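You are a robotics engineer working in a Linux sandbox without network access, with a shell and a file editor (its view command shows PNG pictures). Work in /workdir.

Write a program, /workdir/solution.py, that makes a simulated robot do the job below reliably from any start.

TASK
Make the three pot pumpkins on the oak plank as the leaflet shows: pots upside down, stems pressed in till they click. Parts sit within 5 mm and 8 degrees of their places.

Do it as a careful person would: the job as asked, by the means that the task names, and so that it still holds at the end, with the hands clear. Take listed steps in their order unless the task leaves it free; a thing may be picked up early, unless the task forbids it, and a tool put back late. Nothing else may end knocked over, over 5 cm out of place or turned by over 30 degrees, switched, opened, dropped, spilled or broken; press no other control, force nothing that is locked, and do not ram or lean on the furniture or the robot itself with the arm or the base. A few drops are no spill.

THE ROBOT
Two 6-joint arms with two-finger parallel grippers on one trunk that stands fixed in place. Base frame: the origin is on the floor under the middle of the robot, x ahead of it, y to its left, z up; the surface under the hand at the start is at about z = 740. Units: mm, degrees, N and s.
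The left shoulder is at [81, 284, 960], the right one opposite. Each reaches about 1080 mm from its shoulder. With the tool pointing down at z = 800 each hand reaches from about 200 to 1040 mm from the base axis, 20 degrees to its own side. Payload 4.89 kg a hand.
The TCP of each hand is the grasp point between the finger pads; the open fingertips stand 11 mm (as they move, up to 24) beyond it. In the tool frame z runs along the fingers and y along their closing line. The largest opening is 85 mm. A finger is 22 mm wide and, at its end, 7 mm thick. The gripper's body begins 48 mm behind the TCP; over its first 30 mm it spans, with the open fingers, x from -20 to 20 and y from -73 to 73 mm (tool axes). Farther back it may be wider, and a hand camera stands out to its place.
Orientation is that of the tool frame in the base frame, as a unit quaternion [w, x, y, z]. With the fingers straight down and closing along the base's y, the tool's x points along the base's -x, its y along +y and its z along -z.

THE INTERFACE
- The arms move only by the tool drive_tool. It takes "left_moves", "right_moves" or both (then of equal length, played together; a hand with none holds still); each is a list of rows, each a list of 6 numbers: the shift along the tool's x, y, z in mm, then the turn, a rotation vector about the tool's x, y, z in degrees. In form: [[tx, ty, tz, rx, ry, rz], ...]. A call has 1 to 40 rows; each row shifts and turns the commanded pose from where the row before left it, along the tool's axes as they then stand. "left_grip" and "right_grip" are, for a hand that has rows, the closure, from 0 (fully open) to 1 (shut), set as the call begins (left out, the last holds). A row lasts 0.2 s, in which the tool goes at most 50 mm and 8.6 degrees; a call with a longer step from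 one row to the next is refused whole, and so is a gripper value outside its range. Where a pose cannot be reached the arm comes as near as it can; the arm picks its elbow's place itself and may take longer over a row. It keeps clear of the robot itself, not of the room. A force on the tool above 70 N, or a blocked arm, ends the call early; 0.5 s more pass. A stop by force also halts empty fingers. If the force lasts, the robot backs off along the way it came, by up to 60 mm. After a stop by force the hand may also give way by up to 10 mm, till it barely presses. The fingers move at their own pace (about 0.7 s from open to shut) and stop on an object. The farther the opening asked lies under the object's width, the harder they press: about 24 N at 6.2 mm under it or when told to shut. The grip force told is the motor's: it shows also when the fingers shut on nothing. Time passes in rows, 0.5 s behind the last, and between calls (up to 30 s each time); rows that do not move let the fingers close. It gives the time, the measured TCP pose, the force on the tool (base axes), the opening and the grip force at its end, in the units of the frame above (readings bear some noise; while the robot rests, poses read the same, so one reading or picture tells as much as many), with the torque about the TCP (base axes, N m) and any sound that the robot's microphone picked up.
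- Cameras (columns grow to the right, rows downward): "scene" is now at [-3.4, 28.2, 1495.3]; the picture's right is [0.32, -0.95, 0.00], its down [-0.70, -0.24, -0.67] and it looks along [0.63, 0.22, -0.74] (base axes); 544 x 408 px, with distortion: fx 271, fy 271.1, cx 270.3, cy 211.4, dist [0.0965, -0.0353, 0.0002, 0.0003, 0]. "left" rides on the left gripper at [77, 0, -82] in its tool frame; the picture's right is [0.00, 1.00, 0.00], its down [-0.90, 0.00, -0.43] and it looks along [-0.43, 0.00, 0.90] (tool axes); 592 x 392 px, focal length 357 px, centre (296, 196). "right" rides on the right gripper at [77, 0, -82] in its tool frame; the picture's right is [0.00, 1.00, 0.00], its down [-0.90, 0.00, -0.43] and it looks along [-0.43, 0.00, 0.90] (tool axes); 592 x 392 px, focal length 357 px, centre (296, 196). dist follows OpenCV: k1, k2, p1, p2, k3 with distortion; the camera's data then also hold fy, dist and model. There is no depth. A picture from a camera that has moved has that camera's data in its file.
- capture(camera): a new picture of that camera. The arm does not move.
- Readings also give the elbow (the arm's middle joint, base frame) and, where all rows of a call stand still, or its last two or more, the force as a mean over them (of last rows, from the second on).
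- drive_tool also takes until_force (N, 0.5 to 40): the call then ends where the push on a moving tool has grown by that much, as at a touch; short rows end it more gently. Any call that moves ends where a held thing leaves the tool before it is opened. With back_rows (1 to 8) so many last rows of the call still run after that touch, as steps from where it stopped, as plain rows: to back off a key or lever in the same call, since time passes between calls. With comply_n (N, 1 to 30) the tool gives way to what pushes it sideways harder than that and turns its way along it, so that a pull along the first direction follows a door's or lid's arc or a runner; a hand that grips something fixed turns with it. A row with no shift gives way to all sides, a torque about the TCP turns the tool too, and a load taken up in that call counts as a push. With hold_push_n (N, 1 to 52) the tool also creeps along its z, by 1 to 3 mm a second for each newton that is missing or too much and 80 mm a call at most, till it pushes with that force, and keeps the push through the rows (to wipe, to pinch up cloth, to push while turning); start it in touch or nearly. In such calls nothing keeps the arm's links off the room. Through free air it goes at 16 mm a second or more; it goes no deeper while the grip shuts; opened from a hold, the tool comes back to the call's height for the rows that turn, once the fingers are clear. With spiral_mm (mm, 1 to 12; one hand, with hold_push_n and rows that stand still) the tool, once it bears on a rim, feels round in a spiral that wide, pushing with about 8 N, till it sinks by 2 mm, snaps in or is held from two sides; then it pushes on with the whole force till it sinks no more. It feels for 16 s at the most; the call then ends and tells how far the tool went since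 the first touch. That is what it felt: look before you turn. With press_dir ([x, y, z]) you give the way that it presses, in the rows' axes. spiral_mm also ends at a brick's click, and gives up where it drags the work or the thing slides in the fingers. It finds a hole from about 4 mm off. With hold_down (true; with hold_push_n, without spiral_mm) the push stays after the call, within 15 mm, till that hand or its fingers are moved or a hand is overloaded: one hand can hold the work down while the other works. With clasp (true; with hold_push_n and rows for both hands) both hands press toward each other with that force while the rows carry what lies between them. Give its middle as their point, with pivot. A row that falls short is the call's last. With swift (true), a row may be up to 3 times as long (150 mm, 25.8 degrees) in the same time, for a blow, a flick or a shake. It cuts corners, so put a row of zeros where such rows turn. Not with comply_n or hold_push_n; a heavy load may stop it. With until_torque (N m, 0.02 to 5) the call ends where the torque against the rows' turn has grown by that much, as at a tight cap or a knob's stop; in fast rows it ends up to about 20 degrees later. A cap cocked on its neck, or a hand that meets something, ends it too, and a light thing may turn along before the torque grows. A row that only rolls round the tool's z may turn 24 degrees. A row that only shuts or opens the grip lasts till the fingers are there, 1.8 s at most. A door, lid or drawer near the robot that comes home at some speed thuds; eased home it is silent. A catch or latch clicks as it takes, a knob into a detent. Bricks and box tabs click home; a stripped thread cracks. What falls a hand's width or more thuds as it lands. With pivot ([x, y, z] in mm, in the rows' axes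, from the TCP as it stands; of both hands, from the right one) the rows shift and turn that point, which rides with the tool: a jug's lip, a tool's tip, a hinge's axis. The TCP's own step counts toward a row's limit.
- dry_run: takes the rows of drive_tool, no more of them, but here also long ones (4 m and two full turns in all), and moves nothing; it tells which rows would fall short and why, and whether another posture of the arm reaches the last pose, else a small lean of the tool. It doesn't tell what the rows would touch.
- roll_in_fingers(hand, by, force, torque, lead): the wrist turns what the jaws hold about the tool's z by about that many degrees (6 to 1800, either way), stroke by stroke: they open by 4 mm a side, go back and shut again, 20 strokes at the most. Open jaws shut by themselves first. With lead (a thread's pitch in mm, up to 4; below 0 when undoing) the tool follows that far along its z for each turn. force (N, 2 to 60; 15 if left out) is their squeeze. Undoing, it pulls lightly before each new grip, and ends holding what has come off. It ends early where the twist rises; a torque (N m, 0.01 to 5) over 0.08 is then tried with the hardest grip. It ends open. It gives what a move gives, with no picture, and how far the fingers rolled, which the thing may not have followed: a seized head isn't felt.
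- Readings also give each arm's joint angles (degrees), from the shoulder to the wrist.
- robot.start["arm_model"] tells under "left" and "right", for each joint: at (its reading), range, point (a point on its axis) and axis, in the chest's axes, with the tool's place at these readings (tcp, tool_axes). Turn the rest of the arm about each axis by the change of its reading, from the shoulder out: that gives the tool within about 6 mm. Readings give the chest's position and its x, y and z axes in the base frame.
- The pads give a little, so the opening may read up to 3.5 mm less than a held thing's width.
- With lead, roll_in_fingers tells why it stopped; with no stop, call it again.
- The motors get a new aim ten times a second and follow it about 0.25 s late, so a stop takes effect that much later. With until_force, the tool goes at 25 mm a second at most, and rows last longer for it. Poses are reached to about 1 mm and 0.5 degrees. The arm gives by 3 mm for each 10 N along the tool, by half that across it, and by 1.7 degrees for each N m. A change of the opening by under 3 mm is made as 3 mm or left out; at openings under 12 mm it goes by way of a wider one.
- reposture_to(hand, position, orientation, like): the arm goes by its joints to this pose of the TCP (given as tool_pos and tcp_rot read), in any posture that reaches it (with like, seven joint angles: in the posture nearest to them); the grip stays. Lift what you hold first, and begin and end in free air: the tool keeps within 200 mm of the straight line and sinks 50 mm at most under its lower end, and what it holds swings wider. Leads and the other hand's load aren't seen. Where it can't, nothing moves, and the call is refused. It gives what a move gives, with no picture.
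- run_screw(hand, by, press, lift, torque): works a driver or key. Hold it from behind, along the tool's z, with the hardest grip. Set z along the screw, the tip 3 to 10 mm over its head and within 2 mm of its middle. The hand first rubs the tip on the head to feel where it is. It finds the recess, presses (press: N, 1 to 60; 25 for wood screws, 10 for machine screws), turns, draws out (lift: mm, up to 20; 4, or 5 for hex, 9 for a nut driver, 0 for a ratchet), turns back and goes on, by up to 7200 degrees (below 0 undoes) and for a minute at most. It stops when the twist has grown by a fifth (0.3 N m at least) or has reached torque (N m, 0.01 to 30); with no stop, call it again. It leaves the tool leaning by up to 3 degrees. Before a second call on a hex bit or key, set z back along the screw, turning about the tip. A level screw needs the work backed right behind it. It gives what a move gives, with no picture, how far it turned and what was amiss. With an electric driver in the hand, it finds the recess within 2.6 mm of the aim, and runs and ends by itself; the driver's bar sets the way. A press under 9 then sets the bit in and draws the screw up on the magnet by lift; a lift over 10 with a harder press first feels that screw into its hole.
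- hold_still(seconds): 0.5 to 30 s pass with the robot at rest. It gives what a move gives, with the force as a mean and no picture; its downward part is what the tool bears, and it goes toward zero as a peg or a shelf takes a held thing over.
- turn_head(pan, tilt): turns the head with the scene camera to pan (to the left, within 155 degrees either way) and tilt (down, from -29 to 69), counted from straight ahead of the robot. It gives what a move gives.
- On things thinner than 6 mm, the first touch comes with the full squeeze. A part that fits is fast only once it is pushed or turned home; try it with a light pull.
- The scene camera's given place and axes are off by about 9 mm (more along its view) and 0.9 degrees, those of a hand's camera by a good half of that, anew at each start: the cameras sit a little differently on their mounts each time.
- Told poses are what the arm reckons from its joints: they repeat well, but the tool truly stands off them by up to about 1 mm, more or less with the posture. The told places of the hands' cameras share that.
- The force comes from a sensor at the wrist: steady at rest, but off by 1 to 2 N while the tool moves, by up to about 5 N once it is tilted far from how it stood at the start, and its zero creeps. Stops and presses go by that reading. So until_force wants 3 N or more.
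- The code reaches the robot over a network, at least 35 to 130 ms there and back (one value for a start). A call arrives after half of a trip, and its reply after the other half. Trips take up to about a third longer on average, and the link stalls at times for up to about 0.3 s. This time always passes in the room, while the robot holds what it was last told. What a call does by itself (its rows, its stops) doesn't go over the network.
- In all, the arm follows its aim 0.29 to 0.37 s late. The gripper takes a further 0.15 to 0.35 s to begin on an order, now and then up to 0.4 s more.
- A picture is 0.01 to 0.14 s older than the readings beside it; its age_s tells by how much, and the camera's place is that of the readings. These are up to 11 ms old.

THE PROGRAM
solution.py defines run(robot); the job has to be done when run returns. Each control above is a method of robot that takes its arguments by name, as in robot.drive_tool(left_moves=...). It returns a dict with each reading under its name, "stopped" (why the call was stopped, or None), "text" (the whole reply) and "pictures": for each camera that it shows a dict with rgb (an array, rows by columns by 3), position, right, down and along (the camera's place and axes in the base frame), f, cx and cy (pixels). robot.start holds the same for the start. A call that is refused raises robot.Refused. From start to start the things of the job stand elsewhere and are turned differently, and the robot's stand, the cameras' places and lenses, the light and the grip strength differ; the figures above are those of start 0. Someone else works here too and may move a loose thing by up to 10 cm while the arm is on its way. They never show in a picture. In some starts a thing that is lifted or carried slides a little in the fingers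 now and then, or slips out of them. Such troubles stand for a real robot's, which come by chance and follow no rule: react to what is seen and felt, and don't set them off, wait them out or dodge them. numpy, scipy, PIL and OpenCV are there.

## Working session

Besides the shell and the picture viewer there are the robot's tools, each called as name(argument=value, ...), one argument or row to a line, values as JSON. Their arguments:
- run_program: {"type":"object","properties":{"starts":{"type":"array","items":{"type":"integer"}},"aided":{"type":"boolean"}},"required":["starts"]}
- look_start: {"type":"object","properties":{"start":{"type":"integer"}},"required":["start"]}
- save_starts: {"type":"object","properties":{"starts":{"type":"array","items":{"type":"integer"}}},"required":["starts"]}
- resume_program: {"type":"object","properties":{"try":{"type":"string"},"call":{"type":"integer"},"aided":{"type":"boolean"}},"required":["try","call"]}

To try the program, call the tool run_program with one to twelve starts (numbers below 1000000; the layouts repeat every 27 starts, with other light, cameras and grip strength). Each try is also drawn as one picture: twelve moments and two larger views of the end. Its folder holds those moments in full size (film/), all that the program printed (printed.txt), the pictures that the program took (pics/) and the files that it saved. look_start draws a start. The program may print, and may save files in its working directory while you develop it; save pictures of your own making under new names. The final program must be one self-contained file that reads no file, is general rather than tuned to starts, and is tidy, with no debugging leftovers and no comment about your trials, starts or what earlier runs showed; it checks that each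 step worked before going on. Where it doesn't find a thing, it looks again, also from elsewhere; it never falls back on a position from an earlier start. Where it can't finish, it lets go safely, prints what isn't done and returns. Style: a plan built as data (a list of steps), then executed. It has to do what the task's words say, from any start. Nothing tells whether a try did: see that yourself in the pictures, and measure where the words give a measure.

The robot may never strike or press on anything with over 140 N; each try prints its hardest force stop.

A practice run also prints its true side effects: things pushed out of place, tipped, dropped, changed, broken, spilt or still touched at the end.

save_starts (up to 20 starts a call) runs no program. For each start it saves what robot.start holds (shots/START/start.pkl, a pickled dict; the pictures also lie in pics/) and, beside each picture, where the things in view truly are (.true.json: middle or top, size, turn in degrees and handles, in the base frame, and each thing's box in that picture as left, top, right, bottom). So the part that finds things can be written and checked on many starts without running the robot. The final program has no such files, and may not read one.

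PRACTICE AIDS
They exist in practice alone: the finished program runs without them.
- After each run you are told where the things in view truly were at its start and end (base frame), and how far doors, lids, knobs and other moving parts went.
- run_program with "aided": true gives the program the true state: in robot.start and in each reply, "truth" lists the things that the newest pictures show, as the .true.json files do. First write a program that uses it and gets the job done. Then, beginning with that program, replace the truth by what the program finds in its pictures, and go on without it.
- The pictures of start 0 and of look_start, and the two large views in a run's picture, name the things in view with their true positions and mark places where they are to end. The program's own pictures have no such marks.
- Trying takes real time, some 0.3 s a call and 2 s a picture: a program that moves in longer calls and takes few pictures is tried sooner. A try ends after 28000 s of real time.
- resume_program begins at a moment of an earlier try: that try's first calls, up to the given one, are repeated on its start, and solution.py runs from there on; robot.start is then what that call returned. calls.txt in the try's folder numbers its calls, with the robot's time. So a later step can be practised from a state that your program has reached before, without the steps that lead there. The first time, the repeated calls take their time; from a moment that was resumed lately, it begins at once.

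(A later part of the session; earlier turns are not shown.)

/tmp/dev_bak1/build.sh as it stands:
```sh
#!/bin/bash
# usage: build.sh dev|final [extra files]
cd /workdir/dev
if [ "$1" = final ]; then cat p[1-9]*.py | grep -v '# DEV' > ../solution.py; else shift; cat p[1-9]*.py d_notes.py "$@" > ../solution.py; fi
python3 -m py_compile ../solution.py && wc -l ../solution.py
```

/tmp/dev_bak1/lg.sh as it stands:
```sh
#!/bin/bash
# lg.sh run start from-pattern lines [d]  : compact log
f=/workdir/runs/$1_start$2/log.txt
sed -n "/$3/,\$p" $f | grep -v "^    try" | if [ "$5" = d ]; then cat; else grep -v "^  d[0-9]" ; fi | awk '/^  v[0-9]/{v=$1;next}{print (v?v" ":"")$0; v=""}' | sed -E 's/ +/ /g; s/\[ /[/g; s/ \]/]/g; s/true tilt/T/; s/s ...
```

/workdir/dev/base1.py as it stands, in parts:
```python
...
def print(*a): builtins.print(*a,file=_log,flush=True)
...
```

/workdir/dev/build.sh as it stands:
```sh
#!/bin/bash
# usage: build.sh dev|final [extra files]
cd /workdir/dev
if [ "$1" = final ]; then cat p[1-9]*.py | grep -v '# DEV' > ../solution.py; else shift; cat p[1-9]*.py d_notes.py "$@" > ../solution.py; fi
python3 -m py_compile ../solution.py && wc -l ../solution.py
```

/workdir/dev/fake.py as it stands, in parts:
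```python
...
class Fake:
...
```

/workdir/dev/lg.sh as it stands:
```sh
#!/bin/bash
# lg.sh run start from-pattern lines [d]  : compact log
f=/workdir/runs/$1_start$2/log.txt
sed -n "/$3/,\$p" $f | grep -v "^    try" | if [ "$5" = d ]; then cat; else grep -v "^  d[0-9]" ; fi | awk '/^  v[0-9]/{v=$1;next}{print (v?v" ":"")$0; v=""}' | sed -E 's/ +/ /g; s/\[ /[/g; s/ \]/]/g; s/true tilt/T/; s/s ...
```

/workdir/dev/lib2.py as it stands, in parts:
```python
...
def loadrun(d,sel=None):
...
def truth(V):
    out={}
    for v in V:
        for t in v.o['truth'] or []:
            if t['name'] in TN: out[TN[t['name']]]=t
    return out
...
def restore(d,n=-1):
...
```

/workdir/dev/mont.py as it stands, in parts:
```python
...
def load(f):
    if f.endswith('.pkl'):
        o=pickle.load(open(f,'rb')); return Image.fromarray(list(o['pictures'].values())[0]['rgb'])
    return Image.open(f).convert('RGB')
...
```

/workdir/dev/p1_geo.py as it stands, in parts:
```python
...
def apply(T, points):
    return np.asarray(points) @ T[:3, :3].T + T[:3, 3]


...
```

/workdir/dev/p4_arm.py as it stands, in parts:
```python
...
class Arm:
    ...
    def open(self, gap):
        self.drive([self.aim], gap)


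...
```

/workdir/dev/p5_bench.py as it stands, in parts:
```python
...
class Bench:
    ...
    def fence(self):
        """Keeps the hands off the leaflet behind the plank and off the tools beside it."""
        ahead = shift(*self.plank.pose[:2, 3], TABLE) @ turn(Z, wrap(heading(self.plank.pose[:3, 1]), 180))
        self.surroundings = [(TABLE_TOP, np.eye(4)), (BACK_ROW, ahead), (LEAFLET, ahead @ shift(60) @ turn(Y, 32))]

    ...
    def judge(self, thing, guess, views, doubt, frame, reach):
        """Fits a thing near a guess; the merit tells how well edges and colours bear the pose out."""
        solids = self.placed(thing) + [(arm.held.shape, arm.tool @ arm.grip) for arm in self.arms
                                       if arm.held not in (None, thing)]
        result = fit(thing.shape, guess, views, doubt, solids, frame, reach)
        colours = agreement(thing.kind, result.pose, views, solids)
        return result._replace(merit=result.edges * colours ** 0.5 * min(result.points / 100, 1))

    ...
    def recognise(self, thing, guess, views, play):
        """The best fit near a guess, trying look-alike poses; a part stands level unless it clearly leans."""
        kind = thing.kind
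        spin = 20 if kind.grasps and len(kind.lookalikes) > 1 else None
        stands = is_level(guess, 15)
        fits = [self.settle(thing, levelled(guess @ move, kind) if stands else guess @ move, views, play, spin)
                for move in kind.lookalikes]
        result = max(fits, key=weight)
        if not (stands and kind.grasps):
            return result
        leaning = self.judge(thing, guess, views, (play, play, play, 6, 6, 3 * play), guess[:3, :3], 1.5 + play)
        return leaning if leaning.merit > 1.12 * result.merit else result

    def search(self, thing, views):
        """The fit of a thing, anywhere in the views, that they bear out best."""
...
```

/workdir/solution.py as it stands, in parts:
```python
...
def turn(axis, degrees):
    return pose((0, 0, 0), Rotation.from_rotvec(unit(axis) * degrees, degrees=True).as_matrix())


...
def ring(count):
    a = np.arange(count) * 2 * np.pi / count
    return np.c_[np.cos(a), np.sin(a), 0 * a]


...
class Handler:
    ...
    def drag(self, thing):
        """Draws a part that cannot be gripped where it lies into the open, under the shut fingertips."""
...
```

```bash
cd /workdir && cat > dev/t32.py <<'E'
# search regression: run:start:firstview:lastview:thing
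exec(open('dev/lib2.py').read())
import sys
def note(*a): pass
for a in sys.argv[1:]:
    run,st,n0,n1,k=a.split(':'); d=f'runs/{run}_start{st}'; b,arm,v=restore(d,int(n1)); th=[t for t in b.things.values() if t.name.startswith(k)][0]
    V,_=loadrun(d,range(int(n0),int(n1)+1)); th.pose=None; t=time.time(); r=b.search(th,list(V.values()))
    print(a,round(r.merit,2),round(r.edges,2),r.points,None if r.pose is None else apply(r.pose,th.shape.box.mean(0)),truth(V.values()).get(th.name,{}).get('centre'),round(time.time()-t,1))
E
grep -B3 '^search ' runs/017_start69/log.txt runs/017_start70/log.txt runs/015_start56/log.txt runs/017_start66/log.txt | grep -v try | cut -c1-150; dev/lg.sh 017 74 'STEP.*yellow' 14
```

```text
runs/017_start69/log.txt:search little pot m=0.49 e=0.58 n=567 at [912.4 217.5 779. ] tilt 0 yaw -0 ERR [-0.6 -1.5  1. ] true tilt 0 yaw -105.0
--
runs/017_start69/log.txt:search near red leaf m=0.27 e=0.36 n=174 at [857.8 -99.9 753.1] tilt 12 yaw 9 ERR [ 3.8  0.1 -8.9] true tilt 35 yaw 5.0
--
runs/017_start69/log.txt:search near red leaf m=0.18 e=0.27 n=319 at [ 855.6 -103.3  750.6] tilt 0 yaw -2 ERR [  1.6  -3.3 -11.4] true tilt 35 yaw 5.0
--
runs/017_start69/log.txt:search red leaf m=0.45 e=0.58 n=245 at [ 856.1 -102.1  758.3] tilt 20 yaw 2 ERR [ 2.1 -2.1 -3.7] true tilt 35 yaw 5.0
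--
runs/017_start70/log.txt:search little pot m=0.60 e=0.77 n=449 at [736.  104.  782.8] tilt 89 yaw -21 ERR [ 1.  -0.   1.8] true tilt 89 yaw 102.0
--
runs/015_start56/log.txt:search birch stem m=0.49 e=0.68 n=319 at [645.1 -29.3 759.5] tilt 91 yaw 9 ERR [-0.9  0.7  1.5] true tilt 91 yaw 10.0
--
runs/015_start56/log.txt:search near birch stem m=0.57 e=0.65 n=284 at [646.1 253.2 759. ] tilt 91 yaw 123 ERR [0.1 1.2 1. ] true tilt 91 yaw 124.0
--
runs/017_start66/log.txt:search near large pot m=0.52 e=0.74 n=430 at [702.8 570.1 789.9] tilt 180 yaw -0 ERR [-0.2  1.1 -0.1] true tilt 180 yaw -91.0
STEP Step(picture=4, action=set_down, part=yellow leaf, boss=1, turn=200) call 300
v101 measure middle pot m=0.42 e=0.68 n=251 at [847.2 217.2 793.3] tilt 0 yaw -105 ERR [0.2 -0.8 0.3] T 0 yaw -101.0
v103 measure second collar m=0.54 e=0.62 n=286 at [846.7 218.1 832.] tilt 0 yaw -89 ERR [-0.3 0.1 -0.] T 0 yaw -90.0
sits? second collar [-0.8 -0.5 1.2] 0.0 1.4
plan yellow leaf 8 [(0, L, 78, 0.0, 8.3, 10), (121, L, 78, 0.2, 3.7, 10)]
v104 confirm yellow leaf m=0.71 e=0.81 n=132 at [724.4 54.4 765.3] tilt 0 yaw -90 ERR [0.4 -0.6 -0.7] T 0 yaw -90.0
v105 hold yellow leaf m=0.44 e=0.71 n=120 at [723.8 54.5 794.6] tilt 1 yaw -90 ERR [-0.2 -0.5 -1.4] T 1 yaw -90.0 change [-0.7 0.7 0.1 0.6 -0.6 -0.2]
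plan yellow leaf 2 [(0, L, 276, 0.0, 8.1, 11), (121, L, 276, 0.5, 3.0, 11)]
v106 hold yellow leaf m=0.55 e=0.69 n=124 at [833.9 210.3 867.7] tilt 0 yaw 110 ERR [-0.1 -0.7 -1.3] T 0 yaw 110.0 change [0.9 -0.4 0.6 -0. -0.3 -0.1]
confirm middle pot m=0.47 e=0.60 n=118 at [846.9 217.1 793.5] tilt 0 yaw -105 ERR [-0.1 -0.9 0.5] T 0 yaw -101.0
lowered yellow leaf 0.3 [0. 0. 0.]
v108 measure yellow leaf m=0.69 e=0.80 n=265 at [832.9 212.1 838.2] tilt 0 yaw 110 ERR [-0.1 -0.9 -0.8] T 0 yaw 110.0
sits? yellow leaf [0. 0. 0.7] 0.0 0.4
STEP Step(picture=4, action=set_down, part=red leaf, boss=2, turn=165) call 326
```

```bash
cd /workdir && export OMP_NUM_THREADS=1; dev/lg.sh 017 69 'search near red' 14; python3 dev/t32.py 017:74:107:108:yellow 017:74:102:103:second 017:74:104:104:yellow 017:70:52:53:little 017:69:53:54:little 017:69:125:126:red 017:69:127:129:red 017:69:130:131:red 017:69:132:133:red 017:74:10:17:birch 017:74:10:17:cork 017:74:10:17:knob 017:74:10:17:red
```

```text
search near red leaf m=0.27 e=0.36 n=174 at [857.8 -99.9 753.1] tilt 12 yaw 9 ERR [3.8 0.1 -8.9] T 35 yaw 5.0
v129 measure red leaf m=0.18 e=0.28 n=306 at [857.1 -101.5 752.6] tilt 0 yaw 5 ERR [3.1 -1.5 -9.4] T 35 yaw 5.0
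search near red leaf m=0.18 e=0.27 n=319 at [855.6 -103.3 750.6] tilt 0 yaw -2 ERR [1.6 -3.3 -11.4] T 35 yaw 5.0
v131 search red leaf m=0.45 e=0.58 n=245 at [856.1 -102.1 758.3] tilt 20 yaw 2 ERR [2.1 -2.1 -3.7] T 35 yaw 5.0
v133 measure red leaf m=0.56 e=0.76 n=266 at [854.9 -100.4 760.3] tilt 35 yaw 5 ERR [0.9 -0.4 -1.7] T 35 yaw 5.0
sits? red leaf [-166.8 103. -57.6] 34.5 70.1
postponed: no grasp takes the red leaf to its place
STEP Step(picture=4, action=set_down, part=red leaf, boss=2, turn=165) call 395
v135 measure little pot m=0.53 e=0.65 n=335 at [998.9 20.5 787.6] tilt 0 yaw 45 ERR [0.9 -0.5 0.6] T 0 yaw -60.0
v137 measure third collar m=0.44 e=0.52 n=292 at [998.2 20.7 820.2] tilt 0 yaw -90 ERR [0.2 -0.3 0.2] T 0 yaw -90.0
sits? third collar [-0.1 -0.8 1.3] 0.0 0.1
postponed: no grasp takes the red leaf to its place
STEP Step(picture=4, action=set_down, part=red leaf, boss=2, turn=165) call 403
v139 measure little pot m=0.55 e=0.67 n=329 at [998.5 20.6 787.8] tilt 0 yaw 45 ERR [0.5 -0.4 0.8] T 0 yaw -60.0
017:74:107:108:yellow 0.66 0.8 266 [832.94 212.12 838.24] [833.0, 213.0, 839.0] 3.9
017:74:102:103:second 0.62 0.63 282 [846.73 218.07 831.89] None 4.5
017:74:104:104:yellow 0.71 0.81 132 [724.43  54.41 765.28] [724.0, 55.0, 766.0] 1.0
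017:70:52:53:little 0.61 0.77 449 [736.02 103.95 782.79] [735.0, 104.0, 781.0] 7.2
017:69:53:54:little 0.5 0.58 567 [912.38 217.52 778.97] [913.0, 219.0, 778.0] 7.0
017:69:125:126:red 0.54 0.76 266 [ 854.98 -100.37  760.96] [854.0, -100.0, 762.0] 2.4
017:69:127:129:red 0.2 0.26 384 [ 855.7  -103.17  762.73] [854.0, -100.0, 762.0] 3.1
017:69:130:131:red 0.59 0.79 266 [ 855.09 -100.1   761.24] [854.0, -100.0, 762.0] 4.1
017:69:132:133:red 0.53 0.76 266 [ 854.84 -100.35  761.09] [854.0, -100.0, 762.0] 2.1
017:74:10:17:birch 0.25 0.31 755 [562.04 -47.62 750.88] [563.0, -51.0, 749.0] 22.2
017:74:10:17:cork 0.32 0.34 770 [ 808.02 -128.23  748.43] [806.0, -126.0, 751.0] 12.0
017:74:10:17:knob 0.29 0.37 625 [ 564.36 -106.5   751.44] [567.0, -105.0, 752.0] 10.9
017:74:10:17:red 0.23 0.29 740 [727.48 -33.98 759.43] [724.0, -35.0, 766.0] 9.8
```

```bash
cd /workdir && python3 - <<'E'
def sub(f,a,b):
    s=open(f).read(); assert s.count(a)==1,(f,a,s.count(a)); open(f,'w').write(s.replace(a,b))
f='dev/p5_bench.py'
sub(f,'''        leaning = self.judge(thing, guess, views, (play, play, play, 6, 6, 3 * play), guess[:3, :3], 1.5 + play)
        return''','''        leans = [np.eye(4)] + [turn(way, 25) for way in ring(6) if result.edges < 0.45 and isinstance(thing.shape, Sheet)]
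        leaning = max((self.judge(thing, guess @ lean, views, (play, play, play, 6, 6, 3 * play), guess[:3, :3], 1.5 + play)
                       for lean in leans), key=weight)
        return''')
E
export OMP_NUM_THREADS=1; python3 dev/t32.py 017:69:127:129:red; dev/build.sh dev drop.py; cd /tmp && python3 - <<'E'
import sys,os
sys.path.insert(0,'/workdir/dev'); from fake import Fake
import pickle,numpy as np
os.makedirs('/tmp/fk',exist_ok=True); os.chdir('/tmp/fk')
G={'__name__':'sol'}; exec(compile(open('/workdir/solution.py').read(),'/workdir/solution.py','exec'),G)
for run,st,n,k in (('017',70,57,'little pot'),('017',69,135,'red leaf'),('017',63,20,'birch stem')):
    rob=Fake(st%27,G); U=G['Builder'](G['Counted'](rob)); P=pickle.load(open(f'/workdir/runs/{run}_start{st}/v{n:03d}.pkl','rb'))['poses']
    for a,T in P.items(): U.things[a].pose=T
    U.bench.fence(); G['_H']['stage']=None; th=U.things[k]; m=th.middle; U.handler.drag(th); print(k,m,th.middle)
print(open('log.txt').read()[-1200:])
E
```

```text
017:69:127:129:red 0.22 0.3 355 [ 855.98 -101.88  759.17] [854.0, -100.0, 762.0] 3.5
1809 ../solution.py
little pot [736.2 104.  782.7] [700.8 139.4 782.7]
red leaf [ 854.9 -100.4  760.3] [819.5 -65.  760.3]
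birch stem [ 764.4 -243.3  750.5] [ 814.4 -243.3  750.5]
ush_n': 5}  ['']
  d5 t=14.0 l n=6 to [700.8 139.4 855.1] err [0. 0. 0.] F [0.0, 0.0, 0.0] gap 0.0 0.0 {}  ['']
  d6 t=2.8 l n=11 to [ 500.  560. 1120.] err [ 0. -0. -0.] F [0.0, 0.0, 0.0] gap 85.0 0.1 {'_grip': 0.0}  ['']
  d7 t=5.6 r n=11 to [ 854.9 -100.4  815.3] err [ 0.  0. -0.] F [0.0, 0.0, 0.0] gap 0.0 0.2 {'_grip': 1.0}  ['']
  d8 t=8.8 r n=13 to [ 854.9 -100.4  777.3] err [ 0.  0. -0.] F [0.0, 0.0, 0.0] gap 0.0 0.2 {'force': 4}  ['']
  d9 t=12.8 r n=17 to [819.5 -65.  777.3] err [ 0. -0. -0.] F [0.0, 0.0, 0.0] gap 0.0 0.2 {'ush_n': 5}  ['']
  d10 t=14.6 r n=6 to [819.5 -65.  807.3] err [0. 0. 0.] F [0.0, 0.0, 0.0] gap 0.0 0.2 {}  ['']
  d11 t=2.4 l n=9 to [ 500.  560. 1120.] err [ 0. -0. -0.] F [0.0, 0.0, 0.0] gap 85.0 0.1 {'_grip': 0.0}  ['']
  d12 t=4.8 r n=9 to [ 764.4 -243.3  814.2] err [-0. -0. -0.] F [0.0, 0.0, 0.0] gap 0.0 0.0 {'_grip': 1.0}  ['']
  d13 t=8.0 r n=13 to [ 764.4 -243.3  776.2] err [-0. -0. -0.] F [0.0, 0.0, 0.0] gap 0.0 0.0 {'force': 4}  ['']
  d14 t=12.0 r n=17 to [ 814.4 -243.3  776.2] err [ 0. -0. -0.] F [0.0, 0.0, 0.0] gap 0.0 0.0 {'ush_n': 5}  ['']
  d15 t=13.8 r n=6 to [ 814.4 -243.3  806.2] err [0. 0. 0.] F [0.0, 0.0, 0.0] gap 0.0 0.0 {}  ['']
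```

run_program(
  starts=[75,76,77,78,79,80,81,82,83,84,85,86],
  aided=true,
)

```text
start 75: the program ran to its end; ended at 1466 s after 563 calls; force stops 0; side effects: none; picture: runs/018_start75/film.png
truly, at the start (base frame, mm): oak display plank middle [794.0, 186.0, 752.0], turned -91.0 degrees; large pumpkin pot middle [608.0, 492.0, 790.0], turned -90.0 degrees; burlap collar middle [559.0, 72.0, 761.0], turned -90.0 degrees; green maple leaf middle [656.0, 72.0, 766.0], turned -90.0 degrees; middle pumpkin pot middle [608.0, 382.0, 784.0], turned -90.0 degrees; burlap collar middle [559.0, -18.0, 761.0], turned -90.0 degrees; yellow maple leaf middle [655.0, -18.0, 766.0], turned -90.0 degrees; little pumpkin pot middle [607.0, 285.0, 778.0], turned -90.0 degrees; burlap collar middle [558.0, -108.0, 761.0], turned -90.0 degrees; red maple leaf middle [655.0, -108.0, 766.0], turned -90.0 degrees; birch twig stem middle [759.0, -93.0, 750.0], turned 113.0 degrees; cork stem middle [724.0, -174.0, 753.0], turned -76.0 degrees; green knob stem middle [513.0, -244.0, 755.0], turned 50.0 degrees; pumpkin parts board middle [607.0, 157.0, 755.0], turned -90.0 degrees; pot pumpkin leaflet middle [952.0, 195.0, 860.0], turned -90.0 degrees; cabinet handle middle [805.0, 475.0, 758.0], turned -78.0 degrees
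truly, at the end (base frame, mm): oak display plank middle [794.0, 186.0, 752.0], turned -91.0 degrees; large pumpkin pot middle [796.0, 284.0, 799.0], turned 168.0 degrees; burlap collar middle [796.0, 284.0, 844.0], turned -92.0 degrees; green maple leaf middle [783.0, 293.0, 851.0], turned 59.0 degrees; middle pumpkin pot middle [794.0, 175.0, 793.0], turned -62.0 degrees; burlap collar middle [796.0, 175.0, 832.0], turned 87.0 degrees; yellow maple leaf middle [782.0, 172.0, 839.0], turned 110.0 degrees; little pumpkin pot middle [793.0, 77.0, 787.0], turned -141.0 degrees; red maple leaf middle [777.0, 81.0, 827.0], turned 74.0 degrees; birch twig stem middle [796.0, 283.0, 863.0], turned -91.0 degrees; cork stem middle [794.0, 175.0, 848.0], turned -39.0 degrees; green knob stem middle [793.0, 77.0, 834.0], turned 152.0 degrees
truly, parts that move: glue gun trigger turns from 0 (shut) to 18 (open) degrees: -0 at the start, -0 to -0 on the way, -0 at the end
The three pumpkins are made.

start 76: the program ran to its end; ended at 1318 s after 526 calls; force stops 0; side effects: none; picture: runs/018_start76/film.png
truly, at the start (base frame, mm): oak display plank middle [891.0, 285.0, 752.0], turned 88.0 degrees; large pumpkin pot middle [722.0, 561.0, 790.0], turned -90.0 degrees; burlap collar middle [672.0, 141.0, 761.0], turned -90.0 degrees; green maple leaf middle [769.0, 141.0, 766.0], turned -90.0 degrees; middle pumpkin pot middle [721.0, 451.0, 784.0], turned -90.0 degrees; burlap collar middle [672.0, 51.0, 761.0], turned -90.0 degrees; yellow maple leaf middle [768.0, 51.0, 766.0], turned -90.0 degrees; little pumpkin pot middle [720.0, 354.0, 778.0], turned -90.0 degrees; burlap collar middle [671.0, -39.0, 761.0], turned -90.0 degrees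; red maple leaf middle [768.0, -39.0, 766.0], turned -90.0 degrees; birch twig stem middle [837.0, -68.0, 749.0], turned -9.0 degrees; cork stem middle [607.0, 53.0, 753.0], turned 62.0 degrees; green knob stem middle [724.0, -186.0, 755.0], turned -2.0 degrees; burlap square middle [917.0, -52.0, 741.0], its own corners [[855.0, -2.0, 740.0], [870.0, -111.0, 740.0], [978.0, -100.0, 741.0], [964.0, 8.0, 741.0]], 100% lying open; pumpkin parts board middle [720.0, 226.0, 755.0], turned -90.0 degrees; cabinet handle middle [905.0, 525.0, 758.0], turned -78.0 degrees
truly, at the end (base frame, mm): oak display plank middle [891.0, 285.0, 752.0], turned 88.0 degrees; large pumpkin pot middle [887.0, 187.0, 799.0], turned 120.0 degrees; burlap collar middle [887.0, 185.0, 844.0], turned 88.0 degrees; green maple leaf middle [901.0, 178.0, 851.0], turned -122.0 degrees; middle pumpkin pot middle [891.0, 298.0, 793.0], turned -132.0 degrees; burlap collar middle [892.0, 296.0, 832.0], turned 90.0 degrees; yellow maple leaf middle [906.0, 302.0, 839.0], turned -72.0 degrees; little pumpkin pot middle [896.0, 392.0, 787.0], turned -53.0 degrees; burlap collar middle [897.0, 392.0, 820.0], turned -93.0 degrees; red maple leaf middle [912.0, 387.0, 827.0], turned -107.0 degrees; birch twig stem middle [887.0, 188.0, 863.0], turned 88.0 degrees; cork stem middle [891.0, 298.0, 848.0], turned 143.0 degrees; green knob stem middle [896.0, 392.0, 834.0], turned -160.0 degrees
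truly, parts that move: glue gun trigger turns from 0 (shut) to 18 (open) degrees: -0 at the start, -0 to -0 on the way, -0 at the end
The three pumpkins are made.

start 77: the program ran to its end; ended at 3053 s after 966 calls; force stops 0; side effects: none; picture: runs/018_start77/film.png
truly, at the start (base frame, mm): oak display plank middle [798.0, 130.0, 752.0], turned -90.0 degrees; large pumpkin pot middle [618.0, 462.0, 790.0], turned -90.0 degrees; burlap collar middle [568.0, 42.0, 761.0], turned -90.0 degrees; green maple leaf middle [664.0, 41.0, 766.0], turned -90.0 degrees; middle pumpkin pot middle [617.0, 352.0, 784.0], turned -90.0 degrees; burlap collar middle [567.0, -48.0, 761.0], turned -90.0 degrees; yellow maple leaf middle [663.0, -49.0, 766.0], turned -90.0 degrees; little pumpkin pot middle [616.0, 255.0, 778.0], turned -90.0 degrees; burlap collar middle [566.0, -138.0, 761.0], turned -90.0 degrees; red maple leaf middle [663.0, -139.0, 766.0], turned -90.0 degrees; birch twig stem middle [528.0, -285.0, 749.0], turned 91.0 degrees; cork stem middle [731.0, -232.0, 753.0], turned -93.0 degrees; green knob stem middle [734.0, -77.0, 752.0], turned 57.0 degrees; cabinet handle middle [805.0, 425.0, 758.0], turned -78.0 degrees; cabinet knob middle [915.0, 390.0, 756.0], turned -90.0 degrees; pumpkin parts board middle [615.0, 127.0, 755.0], turned -90.0 degrees
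truly, at the end (base frame, mm): oak display plank middle [798.0, 130.0, 752.0], turned -90.0 degrees; large pumpkin pot middle [799.0, 227.0, 799.0], turned 68.0 degrees; burlap collar middle [800.0, 228.0, 844.0], turned 90.0 degrees; green maple leaf middle [786.0, 236.0, 851.0], turned 60.0 degrees; middle pumpkin pot middle [799.0, 118.0, 793.0], turned -35.0 degrees; burlap collar middle [800.0, 117.0, 832.0], turned -90.0 degrees; yellow maple leaf middle [786.0, 112.0, 839.0], turned 110.0 degrees; little pumpkin pot middle [797.0, 22.0, 787.0], turned 66.0 degrees; red maple leaf middle [782.0, 26.0, 825.0], turned -106.0 degrees; birch twig stem middle [679.0, -80.0, 779.0], turned -157.0 degrees; cork stem middle [799.0, 118.0, 848.0], turned -15.0 degrees; green knob stem middle [797.0, 22.0, 835.0], turned 105.0 degrees
truly, parts that move: glue gun trigger turns from 0 (shut) to 18 (open) degrees: -0 at the start, -0 to -0 on the way, -0 at the end; glue gun switch slides from 0 (shut) to 12 (open) mm: 0 at the start, 0 to 0 on the way, 0 at the end
Stopped: the birch stem was not found.
Not done: birch stem.

start 78: the program ran to its end; ended at 1703 s after 643 calls; force stops 0; side effects: none; picture: runs/018_start78/film.png
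truly, at the start (base frame, mm): oak display plank middle [898.0, 230.0, 752.0], turned -90.0 degrees; large pumpkin pot middle [725.0, 565.0, 790.0], turned -90.0 degrees; burlap collar middle [678.0, 145.0, 761.0], turned -90.0 degrees; green maple leaf middle [774.0, 145.0, 766.0], turned -90.0 degrees; middle pumpkin pot middle [725.0, 455.0, 784.0], turned -90.0 degrees; burlap collar middle [678.0, 55.0, 761.0], turned -90.0 degrees; yellow maple leaf middle [774.0, 55.0, 766.0], turned -90.0 degrees; little pumpkin pot middle [725.0, 358.0, 778.0], turned -90.0 degrees; burlap collar middle [678.0, -35.0, 761.0], turned -90.0 degrees; red maple leaf middle [774.0, -35.0, 766.0], turned -90.0 degrees; birch twig stem middle [772.0, -189.0, 749.0], turned 127.0 degrees; cork stem middle [860.0, -53.0, 751.0], turned -24.0 degrees; green knob stem middle [827.0, -131.0, 755.0], turned 102.0 degrees; pumpkin parts board middle [725.0, 230.0, 755.0], turned -90.0 degrees; cabinet handle middle [905.0, 525.0, 758.0], turned -78.0 degrees
truly, at the end (base frame, mm): oak display plank middle [898.0, 230.0, 752.0], turned -90.0 degrees; large pumpkin pot middle [899.0, 326.0, 799.0], turned 175.0 degrees; burlap collar middle [898.0, 327.0, 844.0], turned -150.0 degrees; green maple leaf middle [886.0, 334.0, 851.0], turned 60.0 degrees; middle pumpkin pot middle [898.0, 216.0, 793.0], turned -80.0 degrees; burlap collar middle [898.0, 216.0, 832.0], turned 90.0 degrees; yellow maple leaf middle [884.0, 210.0, 839.0], turned 109.0 degrees; little pumpkin pot middle [898.0, 120.0, 787.0], turned 48.0 degrees; burlap collar middle [898.0, 120.0, 820.0], turned 90.0 degrees; red maple leaf middle [884.0, 123.0, 827.0], turned 75.0 degrees; birch twig stem middle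 [898.0, 325.0, 863.0], turned -112.0 degrees; cork stem middle [898.0, 216.0, 848.0], turned 108.0 degrees; green knob stem middle [898.0, 120.0, 834.0], turned 141.0 degrees
truly, parts that move: glue gun trigger turns from 0 (shut) to 18 (open) degrees: -0 at the start, -0 to -0 on the way, -0 at the end
Stopped: the birch stem did not come to sit in its place.
Not done: birch stem.

start 79: the program ran to its end; ended at 1920 s after 717 calls; force stops 0; side effects: none; picture: runs/018_start79/film.png
truly, at the start (base frame, mm): oak display plank middle [798.0, 130.0, 752.0], turned -90.0 degrees; large pumpkin pot middle [625.0, 465.0, 790.0], turned -90.0 degrees; burlap collar middle [578.0, 45.0, 761.0], turned -90.0 degrees; green maple leaf middle [674.0, 45.0, 766.0], turned -90.0 degrees; middle pumpkin pot middle [625.0, 355.0, 784.0], turned -90.0 degrees; burlap collar middle [578.0, -45.0, 761.0], turned -90.0 degrees; yellow maple leaf middle [674.0, -45.0, 766.0], turned -90.0 degrees; little pumpkin pot middle [625.0, 258.0, 778.0], turned -90.0 degrees; burlap collar middle [578.0, -135.0, 761.0], turned -90.0 degrees; red maple leaf middle [674.0, -135.0, 766.0], turned -90.0 degrees; birch twig stem middle [718.0, -238.0, 758.0], turned -54.0 degrees; cork stem middle [506.0, -172.0, 753.0], turned -128.0 degrees; green knob stem middle [679.0, -307.0, 752.0], turned -109.0 degrees; pumpkin parts board middle [625.0, 130.0, 755.0], turned -90.0 degrees; burlap square middle [817.0, -152.0, 741.0], its own corners [[755.0, -102.0, 740.0], [770.0, -211.0, 740.0], [878.0, -200.0, 741.0], [864.0, -92.0, 741.0]], 100% lying open
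truly, at the end (base frame, mm): oak display plank middle [799.0, 130.0, 752.0], turned -90.0 degrees; large pumpkin pot middle [798.0, 228.0, 799.0], turned 157.0 degrees; burlap collar middle [798.0, 227.0, 844.0], turned -90.0 degrees; green maple leaf middle [785.0, 235.0, 851.0], turned 60.0 degrees; middle pumpkin pot middle [799.0, 118.0, 793.0], turned 11.0 degrees; burlap collar middle [799.0, 119.0, 832.0], turned -121.0 degrees; yellow maple leaf middle [784.0, 113.0, 839.0], turned 110.0 degrees; little pumpkin pot middle [800.0, 22.0, 787.0], turned -147.0 degrees; burlap collar middle [801.0, 23.0, 820.0], turned 93.0 degrees; red maple leaf middle [787.0, 27.0, 827.0], turned 76.0 degrees; birch twig stem middle [798.0, 226.0, 863.0], turned -90.0 degrees; cork stem middle [799.0, 118.0, 848.0], turned -53.0 degrees; green knob stem middle [800.0, 22.0, 834.0], turned 124.0 degrees
truly, parts that move: glue gun trigger turns from 0 (shut) to 18 (open) degrees: -0 at the start, -0 to -0 on the way, -0 at the end
The three pumpkins are made.

start 80: the program ran to its end; ended at 2277 s after 875 calls; force stops 0; side effects: none; picture: runs/018_start80/film.png
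truly, at the start (base frame, mm): oak display plank middle [998.0, 180.0, 752.0], turned -90.0 degrees; large pumpkin pot middle [831.0, 522.0, 790.0], turned -90.0 degrees; burlap collar middle [784.0, 102.0, 761.0], turned -90.0 degrees; green maple leaf middle [880.0, 102.0, 766.0], turned -90.0 degrees; middle pumpkin pot middle [831.0, 412.0, 784.0], turned -90.0 degrees; burlap collar middle [783.0, 12.0, 761.0], turned -90.0 degrees; yellow maple leaf middle [880.0, 12.0, 766.0], turned -90.0 degrees; little pumpkin pot middle [831.0, 315.0, 778.0], turned -90.0 degrees; burlap collar middle [783.0, -78.0, 761.0], turned -90.0 degrees; red maple leaf middle [880.0, -78.0, 766.0], turned -90.0 degrees; birch twig stem middle [705.0, -101.0, 749.0], turned -119.0 degrees; cork stem middle [827.0, -252.0, 751.0], turned 88.0 degrees; green knob stem middle [907.0, -234.0, 752.0], turned -131.0 degrees; pumpkin parts board middle [831.0, 187.0, 755.0], turned -90.0 degrees
truly, at the end (base frame, mm): oak display plank middle [998.0, 180.0, 752.0], turned -90.0 degrees; large pumpkin pot middle [998.0, 277.0, 799.0], turned 148.0 degrees; burlap collar middle [998.0, 278.0, 844.0], turned -155.0 degrees; green maple leaf middle [985.0, 283.0, 851.0], turned 60.0 degrees; middle pumpkin pot middle [998.0, 167.0, 793.0], turned -61.0 degrees; burlap collar middle [998.0, 167.0, 832.0], turned -91.0 degrees; yellow maple leaf middle [985.0, 163.0, 839.0], turned 110.0 degrees; little pumpkin pot middle [999.0, 75.0, 787.0], turned -132.0 degrees; burlap collar middle [1000.0, 75.0, 820.0], turned 179.0 degrees; red maple leaf middle [986.0, 79.0, 827.0], turned 75.0 degrees; birch twig stem middle [998.0, 276.0, 863.0], turned -90.0 degrees; cork stem middle [998.0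, 167.0, 848.0], turned 93.0 degrees; green knob stem middle [999.0, 75.0, 834.0], turned -179.0 degrees
truly, parts that move: glue gun switch slides from 0 (shut) to 12 (open) mm: 0 at the start, 0 to 0 on the way, 0 at the end; glue gun trigger turns from 0 (shut) to 18 (open) degrees: -0 at the start, -0 to -0 on the way, -0 at the end
The three pumpkins are made.

start 81: the program ran to its end; ended at 1095 s after 313 calls; force stops 0; side effects: none; picture: runs/018_start81/film.png
truly, at the start (base frame, mm): oak display plank middle [848.0, 180.0, 752.0], turned -90.0 degrees; large pumpkin pot middle [674.0, 566.0, 790.0], turned -90.0 degrees; burlap collar middle [625.0, 146.0, 761.0], turned -90.0 degrees; green maple leaf middle [721.0, 146.0, 766.0], turned -90.0 degrees; middle pumpkin pot middle [674.0, 456.0, 784.0], turned -90.0 degrees; burlap collar middle [625.0, 56.0, 761.0], turned -90.0 degrees; yellow maple leaf middle [721.0, 56.0, 766.0], turned -90.0 degrees; little pumpkin pot middle [673.0, 359.0, 778.0], turned -90.0 degrees; burlap collar middle [624.0, -34.0, 761.0], turned -90.0 degrees; red maple leaf middle [721.0, -34.0, 766.0], turned -90.0 degrees; birch twig stem middle [629.0, -156.0, 758.0], turned 60.0 degrees; cork stem middle [788.0, -131.0, 751.0], turned -157.0 degrees; green knob stem middle [782.0, -67.0, 752.0], turned -84.0 degrees; pumpkin parts board middle [672.0, 231.0, 755.0], turned -90.0 degrees; cabinet handle middle [855.0, 475.0, 758.0], turned -78.0 degrees; burlap square middle [867.0, -102.0, 741.0], its own corners [[805.0, -52.0, 740.0], [820.0, -161.0, 740.0], [928.0, -150.0, 741.0], [914.0, -42.0, 741.0]], 100% lying open
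truly, at the end (base frame, mm): oak display plank middle [848.0, 180.0, 752.0], turned -90.0 degrees; large pumpkin pot middle [841.0, 666.0, 777.0], turned 70.0 degrees; burlap collar middle [625.0, 146.0, 761.0], turned -90.0 degrees; green maple leaf middle [721.0, 146.0, 766.0], turned -90.0 degrees; middle pumpkin pot middle [848.0, 168.0, 793.0], turned -77.0 degrees; burlap collar middle [625.0, 56.0, 761.0], turned -90.0 degrees; yellow maple leaf middle [721.0, 56.0, 766.0], turned -90.0 degrees; little pumpkin pot middle [848.0, 73.0, 787.0], turned -66.0 degrees; burlap collar middle [624.0, -34.0, 761.0], turned -90.0 degrees; red maple leaf middle [721.0, -34.0, 766.0], turned -90.0 degrees; birch twig stem middle [629.0, -156.0, 758.0], turned 60.0 degrees; cork stem middle [788.0, -131.0, 751.0], turned -157.0 degrees; green knob stem middle [782.0, -67.0, 752.0], turned -84.0 degrees
truly, parts that move: glue gun switch slides from 0 (shut) to 12 (open) mm: 0 at the start, 0 to 0 on the way, 0 at the end; glue gun trigger turns from 0 (shut) to 18 (open) degrees: -0 at the start, -0 to -0 on the way, -0 at the end
Stopped: the large pot did not come to sit in its place.
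Not done: large pot, first collar, second collar, third collar, green leaf, yellow leaf, red leaf, birch stem, cork stem, knob stem.

start 82: the program ran to its end; ended at 625 s after 225 calls; force stops 0; side effects: none; picture: runs/018_start82/film.png
truly, at the start (base frame, mm): oak display plank middle [998.0, 230.0, 752.0], turned -90.0 degrees; large pumpkin pot middle [830.0, 572.0, 790.0], turned -90.0 degrees; burlap collar middle [779.0, 153.0, 761.0], turned -90.0 degrees; green maple leaf middle [876.0, 152.0, 766.0], turned -90.0 degrees; middle pumpkin pot middle [829.0, 462.0, 784.0], turned -90.0 degrees; burlap collar middle [778.0, 63.0, 761.0], turned -90.0 degrees; yellow maple leaf middle [875.0, 62.0, 766.0], turned -90.0 degrees; little pumpkin pot middle [828.0, 366.0, 778.0], turned -90.0 degrees; burlap collar middle [778.0, -27.0, 761.0], turned -90.0 degrees; red maple leaf middle [874.0, -28.0, 766.0], turned -90.0 degrees; birch twig stem middle [907.0, -89.0, 758.0], turned -153.0 degrees; cork stem middle [762.0, -224.0, 751.0], turned -112.0 degrees; green knob stem middle [843.0, -237.0, 752.0], turned -104.0 degrees; pumpkin parts board middle [827.0, 238.0, 755.0], turned -90.0 degrees
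truly, at the end (base frame, mm): oak display plank middle [998.0, 230.0, 752.0], turned -90.0 degrees; large pumpkin pot middle [998.0, 327.0, 799.0], turned -108.0 degrees; burlap collar middle [997.0, 325.0, 844.0], turned 66.0 degrees; green maple leaf middle [876.0, 142.0, 762.0], turned -114.0 degrees; middle pumpkin pot middle [997.0, 218.0, 793.0], turned -97.0 degrees; burlap collar middle [778.0, 63.0, 761.0], turned -90.0 degrees; yellow maple leaf middle [876.0, 61.0, 764.0], turned -94.0 degrees; little pumpkin pot middle [998.0, 122.0, 787.0], turned 0.0 degrees; burlap collar middle [778.0, -27.0, 761.0], turned -90.0 degrees; red maple leaf middle [874.0, -28.0, 766.0], turned -90.0 degrees; birch twig stem middle [907.0, -89.0, 758.0], turned -153.0 degrees; cork stem middle [762.0, -224.0, 751.0], turned -112.0 degrees; green knob stem middle [843.0, -237.0, 752.0], turned -104.0 degrees
truly, parts that move: glue gun trigger turns from 0 (shut) to 18 (open) degrees: -0 at the start, -0 to -0 on the way, -0 at the end
Stopped: row 1 steps farther than a row can; nothing moved.
Not done: first collar, second collar, third collar, green leaf, yellow leaf, red leaf, birch stem, cork stem, knob stem.

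start 83: the program ran to its end; ended at 1535 s after 581 calls; force stops 0; side effects: none; picture: runs/018_start83/film.png
truly, at the start (base frame, mm): oak display plank middle [798.0, 180.0, 752.0], turned -90.0 degrees; large pumpkin pot middle [609.0, 526.0, 790.0], turned -89.0 degrees; burlap collar middle [571.0, 105.0, 761.0], turned -89.0 degrees; green maple leaf middle [668.0, 107.0, 766.0], turned -89.0 degrees; middle pumpkin pot middle [611.0, 416.0, 784.0], turned -89.0 degrees; burlap collar middle [573.0, 15.0, 761.0], turned -89.0 degrees; yellow maple leaf middle [670.0, 17.0, 766.0], turned -89.0 degrees; little pumpkin pot middle [613.0, 319.0, 778.0], turned -89.0 degrees; burlap collar middle [575.0, -75.0, 761.0], turned -89.0 degrees; red maple leaf middle [672.0, -73.0, 766.0], turned -89.0 degrees; birch twig stem middle [513.0, -222.0, 749.0], turned 91.0 degrees; cork stem middle [607.0, -247.0, 751.0], turned 108.0 degrees; green knob stem middle [702.0, -284.0, 752.0], turned -129.0 degrees; pumpkin parts board middle [616.0, 191.0, 755.0], turned -89.0 degrees; burlap square middle [817.0, -102.0, 741.0], its own corners [[755.0, -52.0, 740.0], [770.0, -161.0, 740.0], [878.0, -150.0, 741.0], [864.0, -42.0, 741.0]], 100% lying open; pot pumpkin leaflet middle [952.0, 195.0, 860.0], turned -90.0 degrees
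truly, at the end (base frame, mm): oak display plank middle [798.0, 180.0, 752.0], turned -90.0 degrees; large pumpkin pot middle [800.0, 277.0, 799.0], turned -174.0 degrees; burlap collar middle [800.0, 277.0, 844.0], turned -91.0 degrees; green maple leaf middle [786.0, 284.0, 851.0], turned 60.0 degrees; middle pumpkin pot middle [798.0, 168.0, 793.0], turned -3.0 degrees; burlap collar middle [799.0, 168.0, 832.0], turned -90.0 degrees; yellow maple leaf middle [784.0, 163.0, 839.0], turned 111.0 degrees; little pumpkin pot middle [800.0, 71.0, 787.0], turned -72.0 degrees; red maple leaf middle [786.0, 74.0, 827.0], turned 75.0 degrees; birch twig stem middle [800.0, 276.0, 863.0], turned -90.0 degrees; cork stem middle [798.0, 168.0, 848.0], turned -63.0 degrees; green knob stem middle [800.0, 71.0, 834.0], turned 161.0 degrees
truly, parts that move: glue gun switch slides from 0 (shut) to 12 (open) mm: 0 at the start, 0 to 0 on the way, 0 at the end; glue gun trigger turns from 0 (shut) to 18 (open) degrees: -0 at the start, -0 to -0 on the way, -0 at the end
The three pumpkins are made.

start 84: the program ran to its end; ended at 2894 s after 890 calls; force stops 0; side effects: none; picture: runs/018_start84/film.png
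truly, at the start (base frame, mm): oak display plank middle [794.0, 90.0, 752.0], turned -91.0 degrees; large pumpkin pot middle [625.0, 415.0, 790.0], turned -90.0 degrees; burlap collar middle [578.0, -5.0, 761.0], turned -90.0 degrees; green maple leaf middle [674.0, -5.0, 766.0], turned -90.0 degrees; middle pumpkin pot middle [625.0, 305.0, 784.0], turned -90.0 degrees; burlap collar middle [578.0, -95.0, 761.0], turned -90.0 degrees; yellow maple leaf middle [674.0, -95.0, 766.0], turned -90.0 degrees; little pumpkin pot middle [625.0, 208.0, 778.0], turned -90.0 degrees; burlap collar middle [578.0, -185.0, 761.0], turned -90.0 degrees; red maple leaf middle [674.0, -185.0, 766.0], turned -90.0 degrees; birch twig stem middle [759.0, -154.0, 750.0], turned -18.0 degrees; cork stem middle [585.0, -369.0, 751.0], turned -88.0 degrees; green knob stem middle [532.0, -349.0, 752.0], turned 14.0 degrees; pumpkin parts board middle [625.0, 80.0, 755.0], turned -90.0 degrees; cabinet handle middle [805.0, 375.0, 758.0], turned -78.0 degrees; pot pumpkin leaflet middle [952.0, 95.0, 860.0], turned -90.0 degrees
truly, at the end (base frame, mm): oak display plank middle [794.0, 90.0, 752.0], turned -91.0 degrees; large pumpkin pot middle [796.0, 187.0, 799.0], turned 28.0 degrees; burlap collar middle [797.0, 188.0, 844.0], turned -91.0 degrees; green maple leaf middle [783.0, 195.0, 851.0], turned 59.0 degrees; middle pumpkin pot middle [795.0, 78.0, 793.0], turned -29.0 degrees; burlap collar middle [795.0, 78.0, 832.0], turned -91.0 degrees; yellow maple leaf middle [780.0, 73.0, 839.0], turned 109.0 degrees; little pumpkin pot middle [793.0, -19.0, 787.0], turned -16.0 degrees; burlap collar middle [793.0, -19.0, 820.0], turned 88.0 degrees; red maple leaf middle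 [780.0, -14.0, 827.0], turned 74.0 degrees; birch twig stem middle [796.0, 186.0, 863.0], turned -91.0 degrees; cork stem middle [821.0, 16.0, 769.0], turned -130.0 degrees; green knob stem middle [793.0, -19.0, 834.0], turned 139.0 degrees
truly, parts that move: glue gun trigger turns from 0 (shut) to 18 (open) degrees: -0 at the start, -0 to -0 on the way, -0 at the end
Stopped: the cork stem did not come to sit in its place.
Not done: cork stem.

start 85: the program ran to its end; ended at 2011 s after 695 calls; force stops 0; side effects: none; picture: runs/018_start85/film.png
truly, at the start (base frame, mm): oak display plank middle [848.0, 180.0, 752.0], turned -90.0 degrees; large pumpkin pot middle [677.0, 501.0, 790.0], turned -91.0 degrees; burlap collar middle [623.0, 82.0, 761.0], turned -91.0 degrees; green maple leaf middle [719.0, 81.0, 766.0], turned -91.0 degrees; middle pumpkin pot middle [675.0, 391.0, 784.0], turned -91.0 degrees; burlap collar middle [621.0, -8.0, 761.0], turned -91.0 degrees; yellow maple leaf middle [718.0, -9.0, 766.0], turned -91.0 degrees; little pumpkin pot middle [673.0, 295.0, 778.0], turned -91.0 degrees; burlap collar middle [620.0, -98.0, 761.0], turned -91.0 degrees; red maple leaf middle [716.0, -99.0, 766.0], turned -91.0 degrees; birch twig stem middle [628.0, -247.0, 749.0], turned 92.0 degrees; cork stem middle [706.0, -152.0, 760.0], turned 80.0 degrees; green knob stem middle [817.0, -127.0, 752.0], turned -107.0 degrees; cabinet handle middle [855.0, 475.0, 758.0], turned -78.0 degrees; pumpkin parts board middle [671.0, 167.0, 755.0], turned -91.0 degrees; cabinet knob middle [965.0, 440.0, 756.0], turned -90.0 degrees
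truly, at the end (base frame, mm): oak display plank middle [848.0, 180.0, 752.0], turned -90.0 degrees; large pumpkin pot middle [848.0, 278.0, 799.0], turned 155.0 degrees; burlap collar middle [848.0, 279.0, 844.0], turned 89.0 degrees; green maple leaf middle [836.0, 284.0, 851.0], turned 60.0 degrees; middle pumpkin pot middle [846.0, 168.0, 793.0], turned -88.0 degrees; burlap collar middle [846.0, 168.0, 832.0], turned 90.0 degrees; yellow maple leaf middle [833.0, 163.0, 839.0], turned 111.0 degrees; little pumpkin pot middle [848.0, 72.0, 787.0], turned -78.0 degrees; burlap collar middle [847.0, 73.0, 820.0], turned 89.0 degrees; red maple leaf middle [834.0, 76.0, 827.0], turned 75.0 degrees; birch twig stem middle [848.0, 277.0, 863.0], turned -90.0 degrees; cork stem middle [846.0, 168.0, 848.0], turned 45.0 degrees; green knob stem middle [898.0, 72.0, 769.0], turned 43.0 degrees
truly, parts that move: glue gun trigger turns from 0 (shut) to 18 (open) degrees: -0 at the start, -0 to -0 on the way, -0 at the end
Stopped: the knob stem did not come to sit in its place.
Not done: knob stem.

start 86: the program ran to its end; ended at 1937 s after 759 calls; force stops 0; side effects: none; picture: runs/018_start86/film.png
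truly, at the start (base frame, mm): oak display plank middle [998.0, 80.0, 752.0], turned -90.0 degrees; large pumpkin pot middle [825.0, 415.0, 790.0], turned -90.0 degrees; burlap collar middle [778.0, -5.0, 761.0], turned -90.0 degrees; green maple leaf middle [874.0, -5.0, 766.0], turned -90.0 degrees; middle pumpkin pot middle [825.0, 305.0, 784.0], turned -90.0 degrees; burlap collar middle [778.0, -95.0, 761.0], turned -90.0 degrees; yellow maple leaf middle [874.0, -95.0, 766.0], turned -90.0 degrees; little pumpkin pot middle [825.0, 208.0, 778.0], turned -90.0 degrees; burlap collar middle [778.0, -185.0, 761.0], turned -90.0 degrees; red maple leaf middle [874.0, -185.0, 766.0], turned -90.0 degrees; birch twig stem middle [729.0, -338.0, 749.0], turned 71.0 degrees; cork stem middle [933.0, -165.0, 751.0], turned -17.0 degrees; green knob stem middle [697.0, -53.0, 752.0], turned 157.0 degrees; pumpkin parts board middle [825.0, 80.0, 755.0], turned -90.0 degrees; burlap square middle [1017.0, -202.0, 741.0], its own corners [[955.0, -152.0, 740.0], [970.0, -261.0, 740.0], [1078.0, -250.0, 741.0], [1064.0, -142.0, 741.0]], 100% lying open
truly, at the end (base frame, mm): oak display plank middle [998.0, 80.0, 752.0], turned -90.0 degrees; large pumpkin pot middle [997.0, 177.0, 799.0], turned -53.0 degrees; burlap collar middle [997.0, 177.0, 844.0], turned -91.0 degrees; green maple leaf middle [985.0, 184.0, 851.0], turned 60.0 degrees; middle pumpkin pot middle [1000.0, 69.0, 793.0], turned -68.0 degrees; burlap collar middle [1002.0, 69.0, 832.0], turned -91.0 degrees; yellow maple leaf middle [988.0, 65.0, 839.0], turned 109.0 degrees; little pumpkin pot middle [998.0, -28.0, 787.0], turned -169.0 degrees; burlap collar middle [997.0, -27.0, 820.0],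 turned -91.0 degrees; red maple leaf middle [983.0, -24.0, 827.0], turned 75.0 degrees; birch twig stem middle [997.0, 176.0, 863.0], turned -104.0 degrees; cork stem middle [1000.0, 69.0, 848.0], turned -29.0 degrees; green knob stem middle [998.0, -28.0, 834.0], turned 150.0 degrees
truly, parts that move: glue gun switch slides from 0 (shut) to 12 (open) mm: 0 at the start, 0 to 0 on the way, 0 at the end; glue gun trigger turns from 0 (shut) to 18 (open) degrees: -0 at the start, -0 to -0 on the way, -0 at the end
Stopped: the birch stem did not come to sit in its place.
Not done: birch stem.
```

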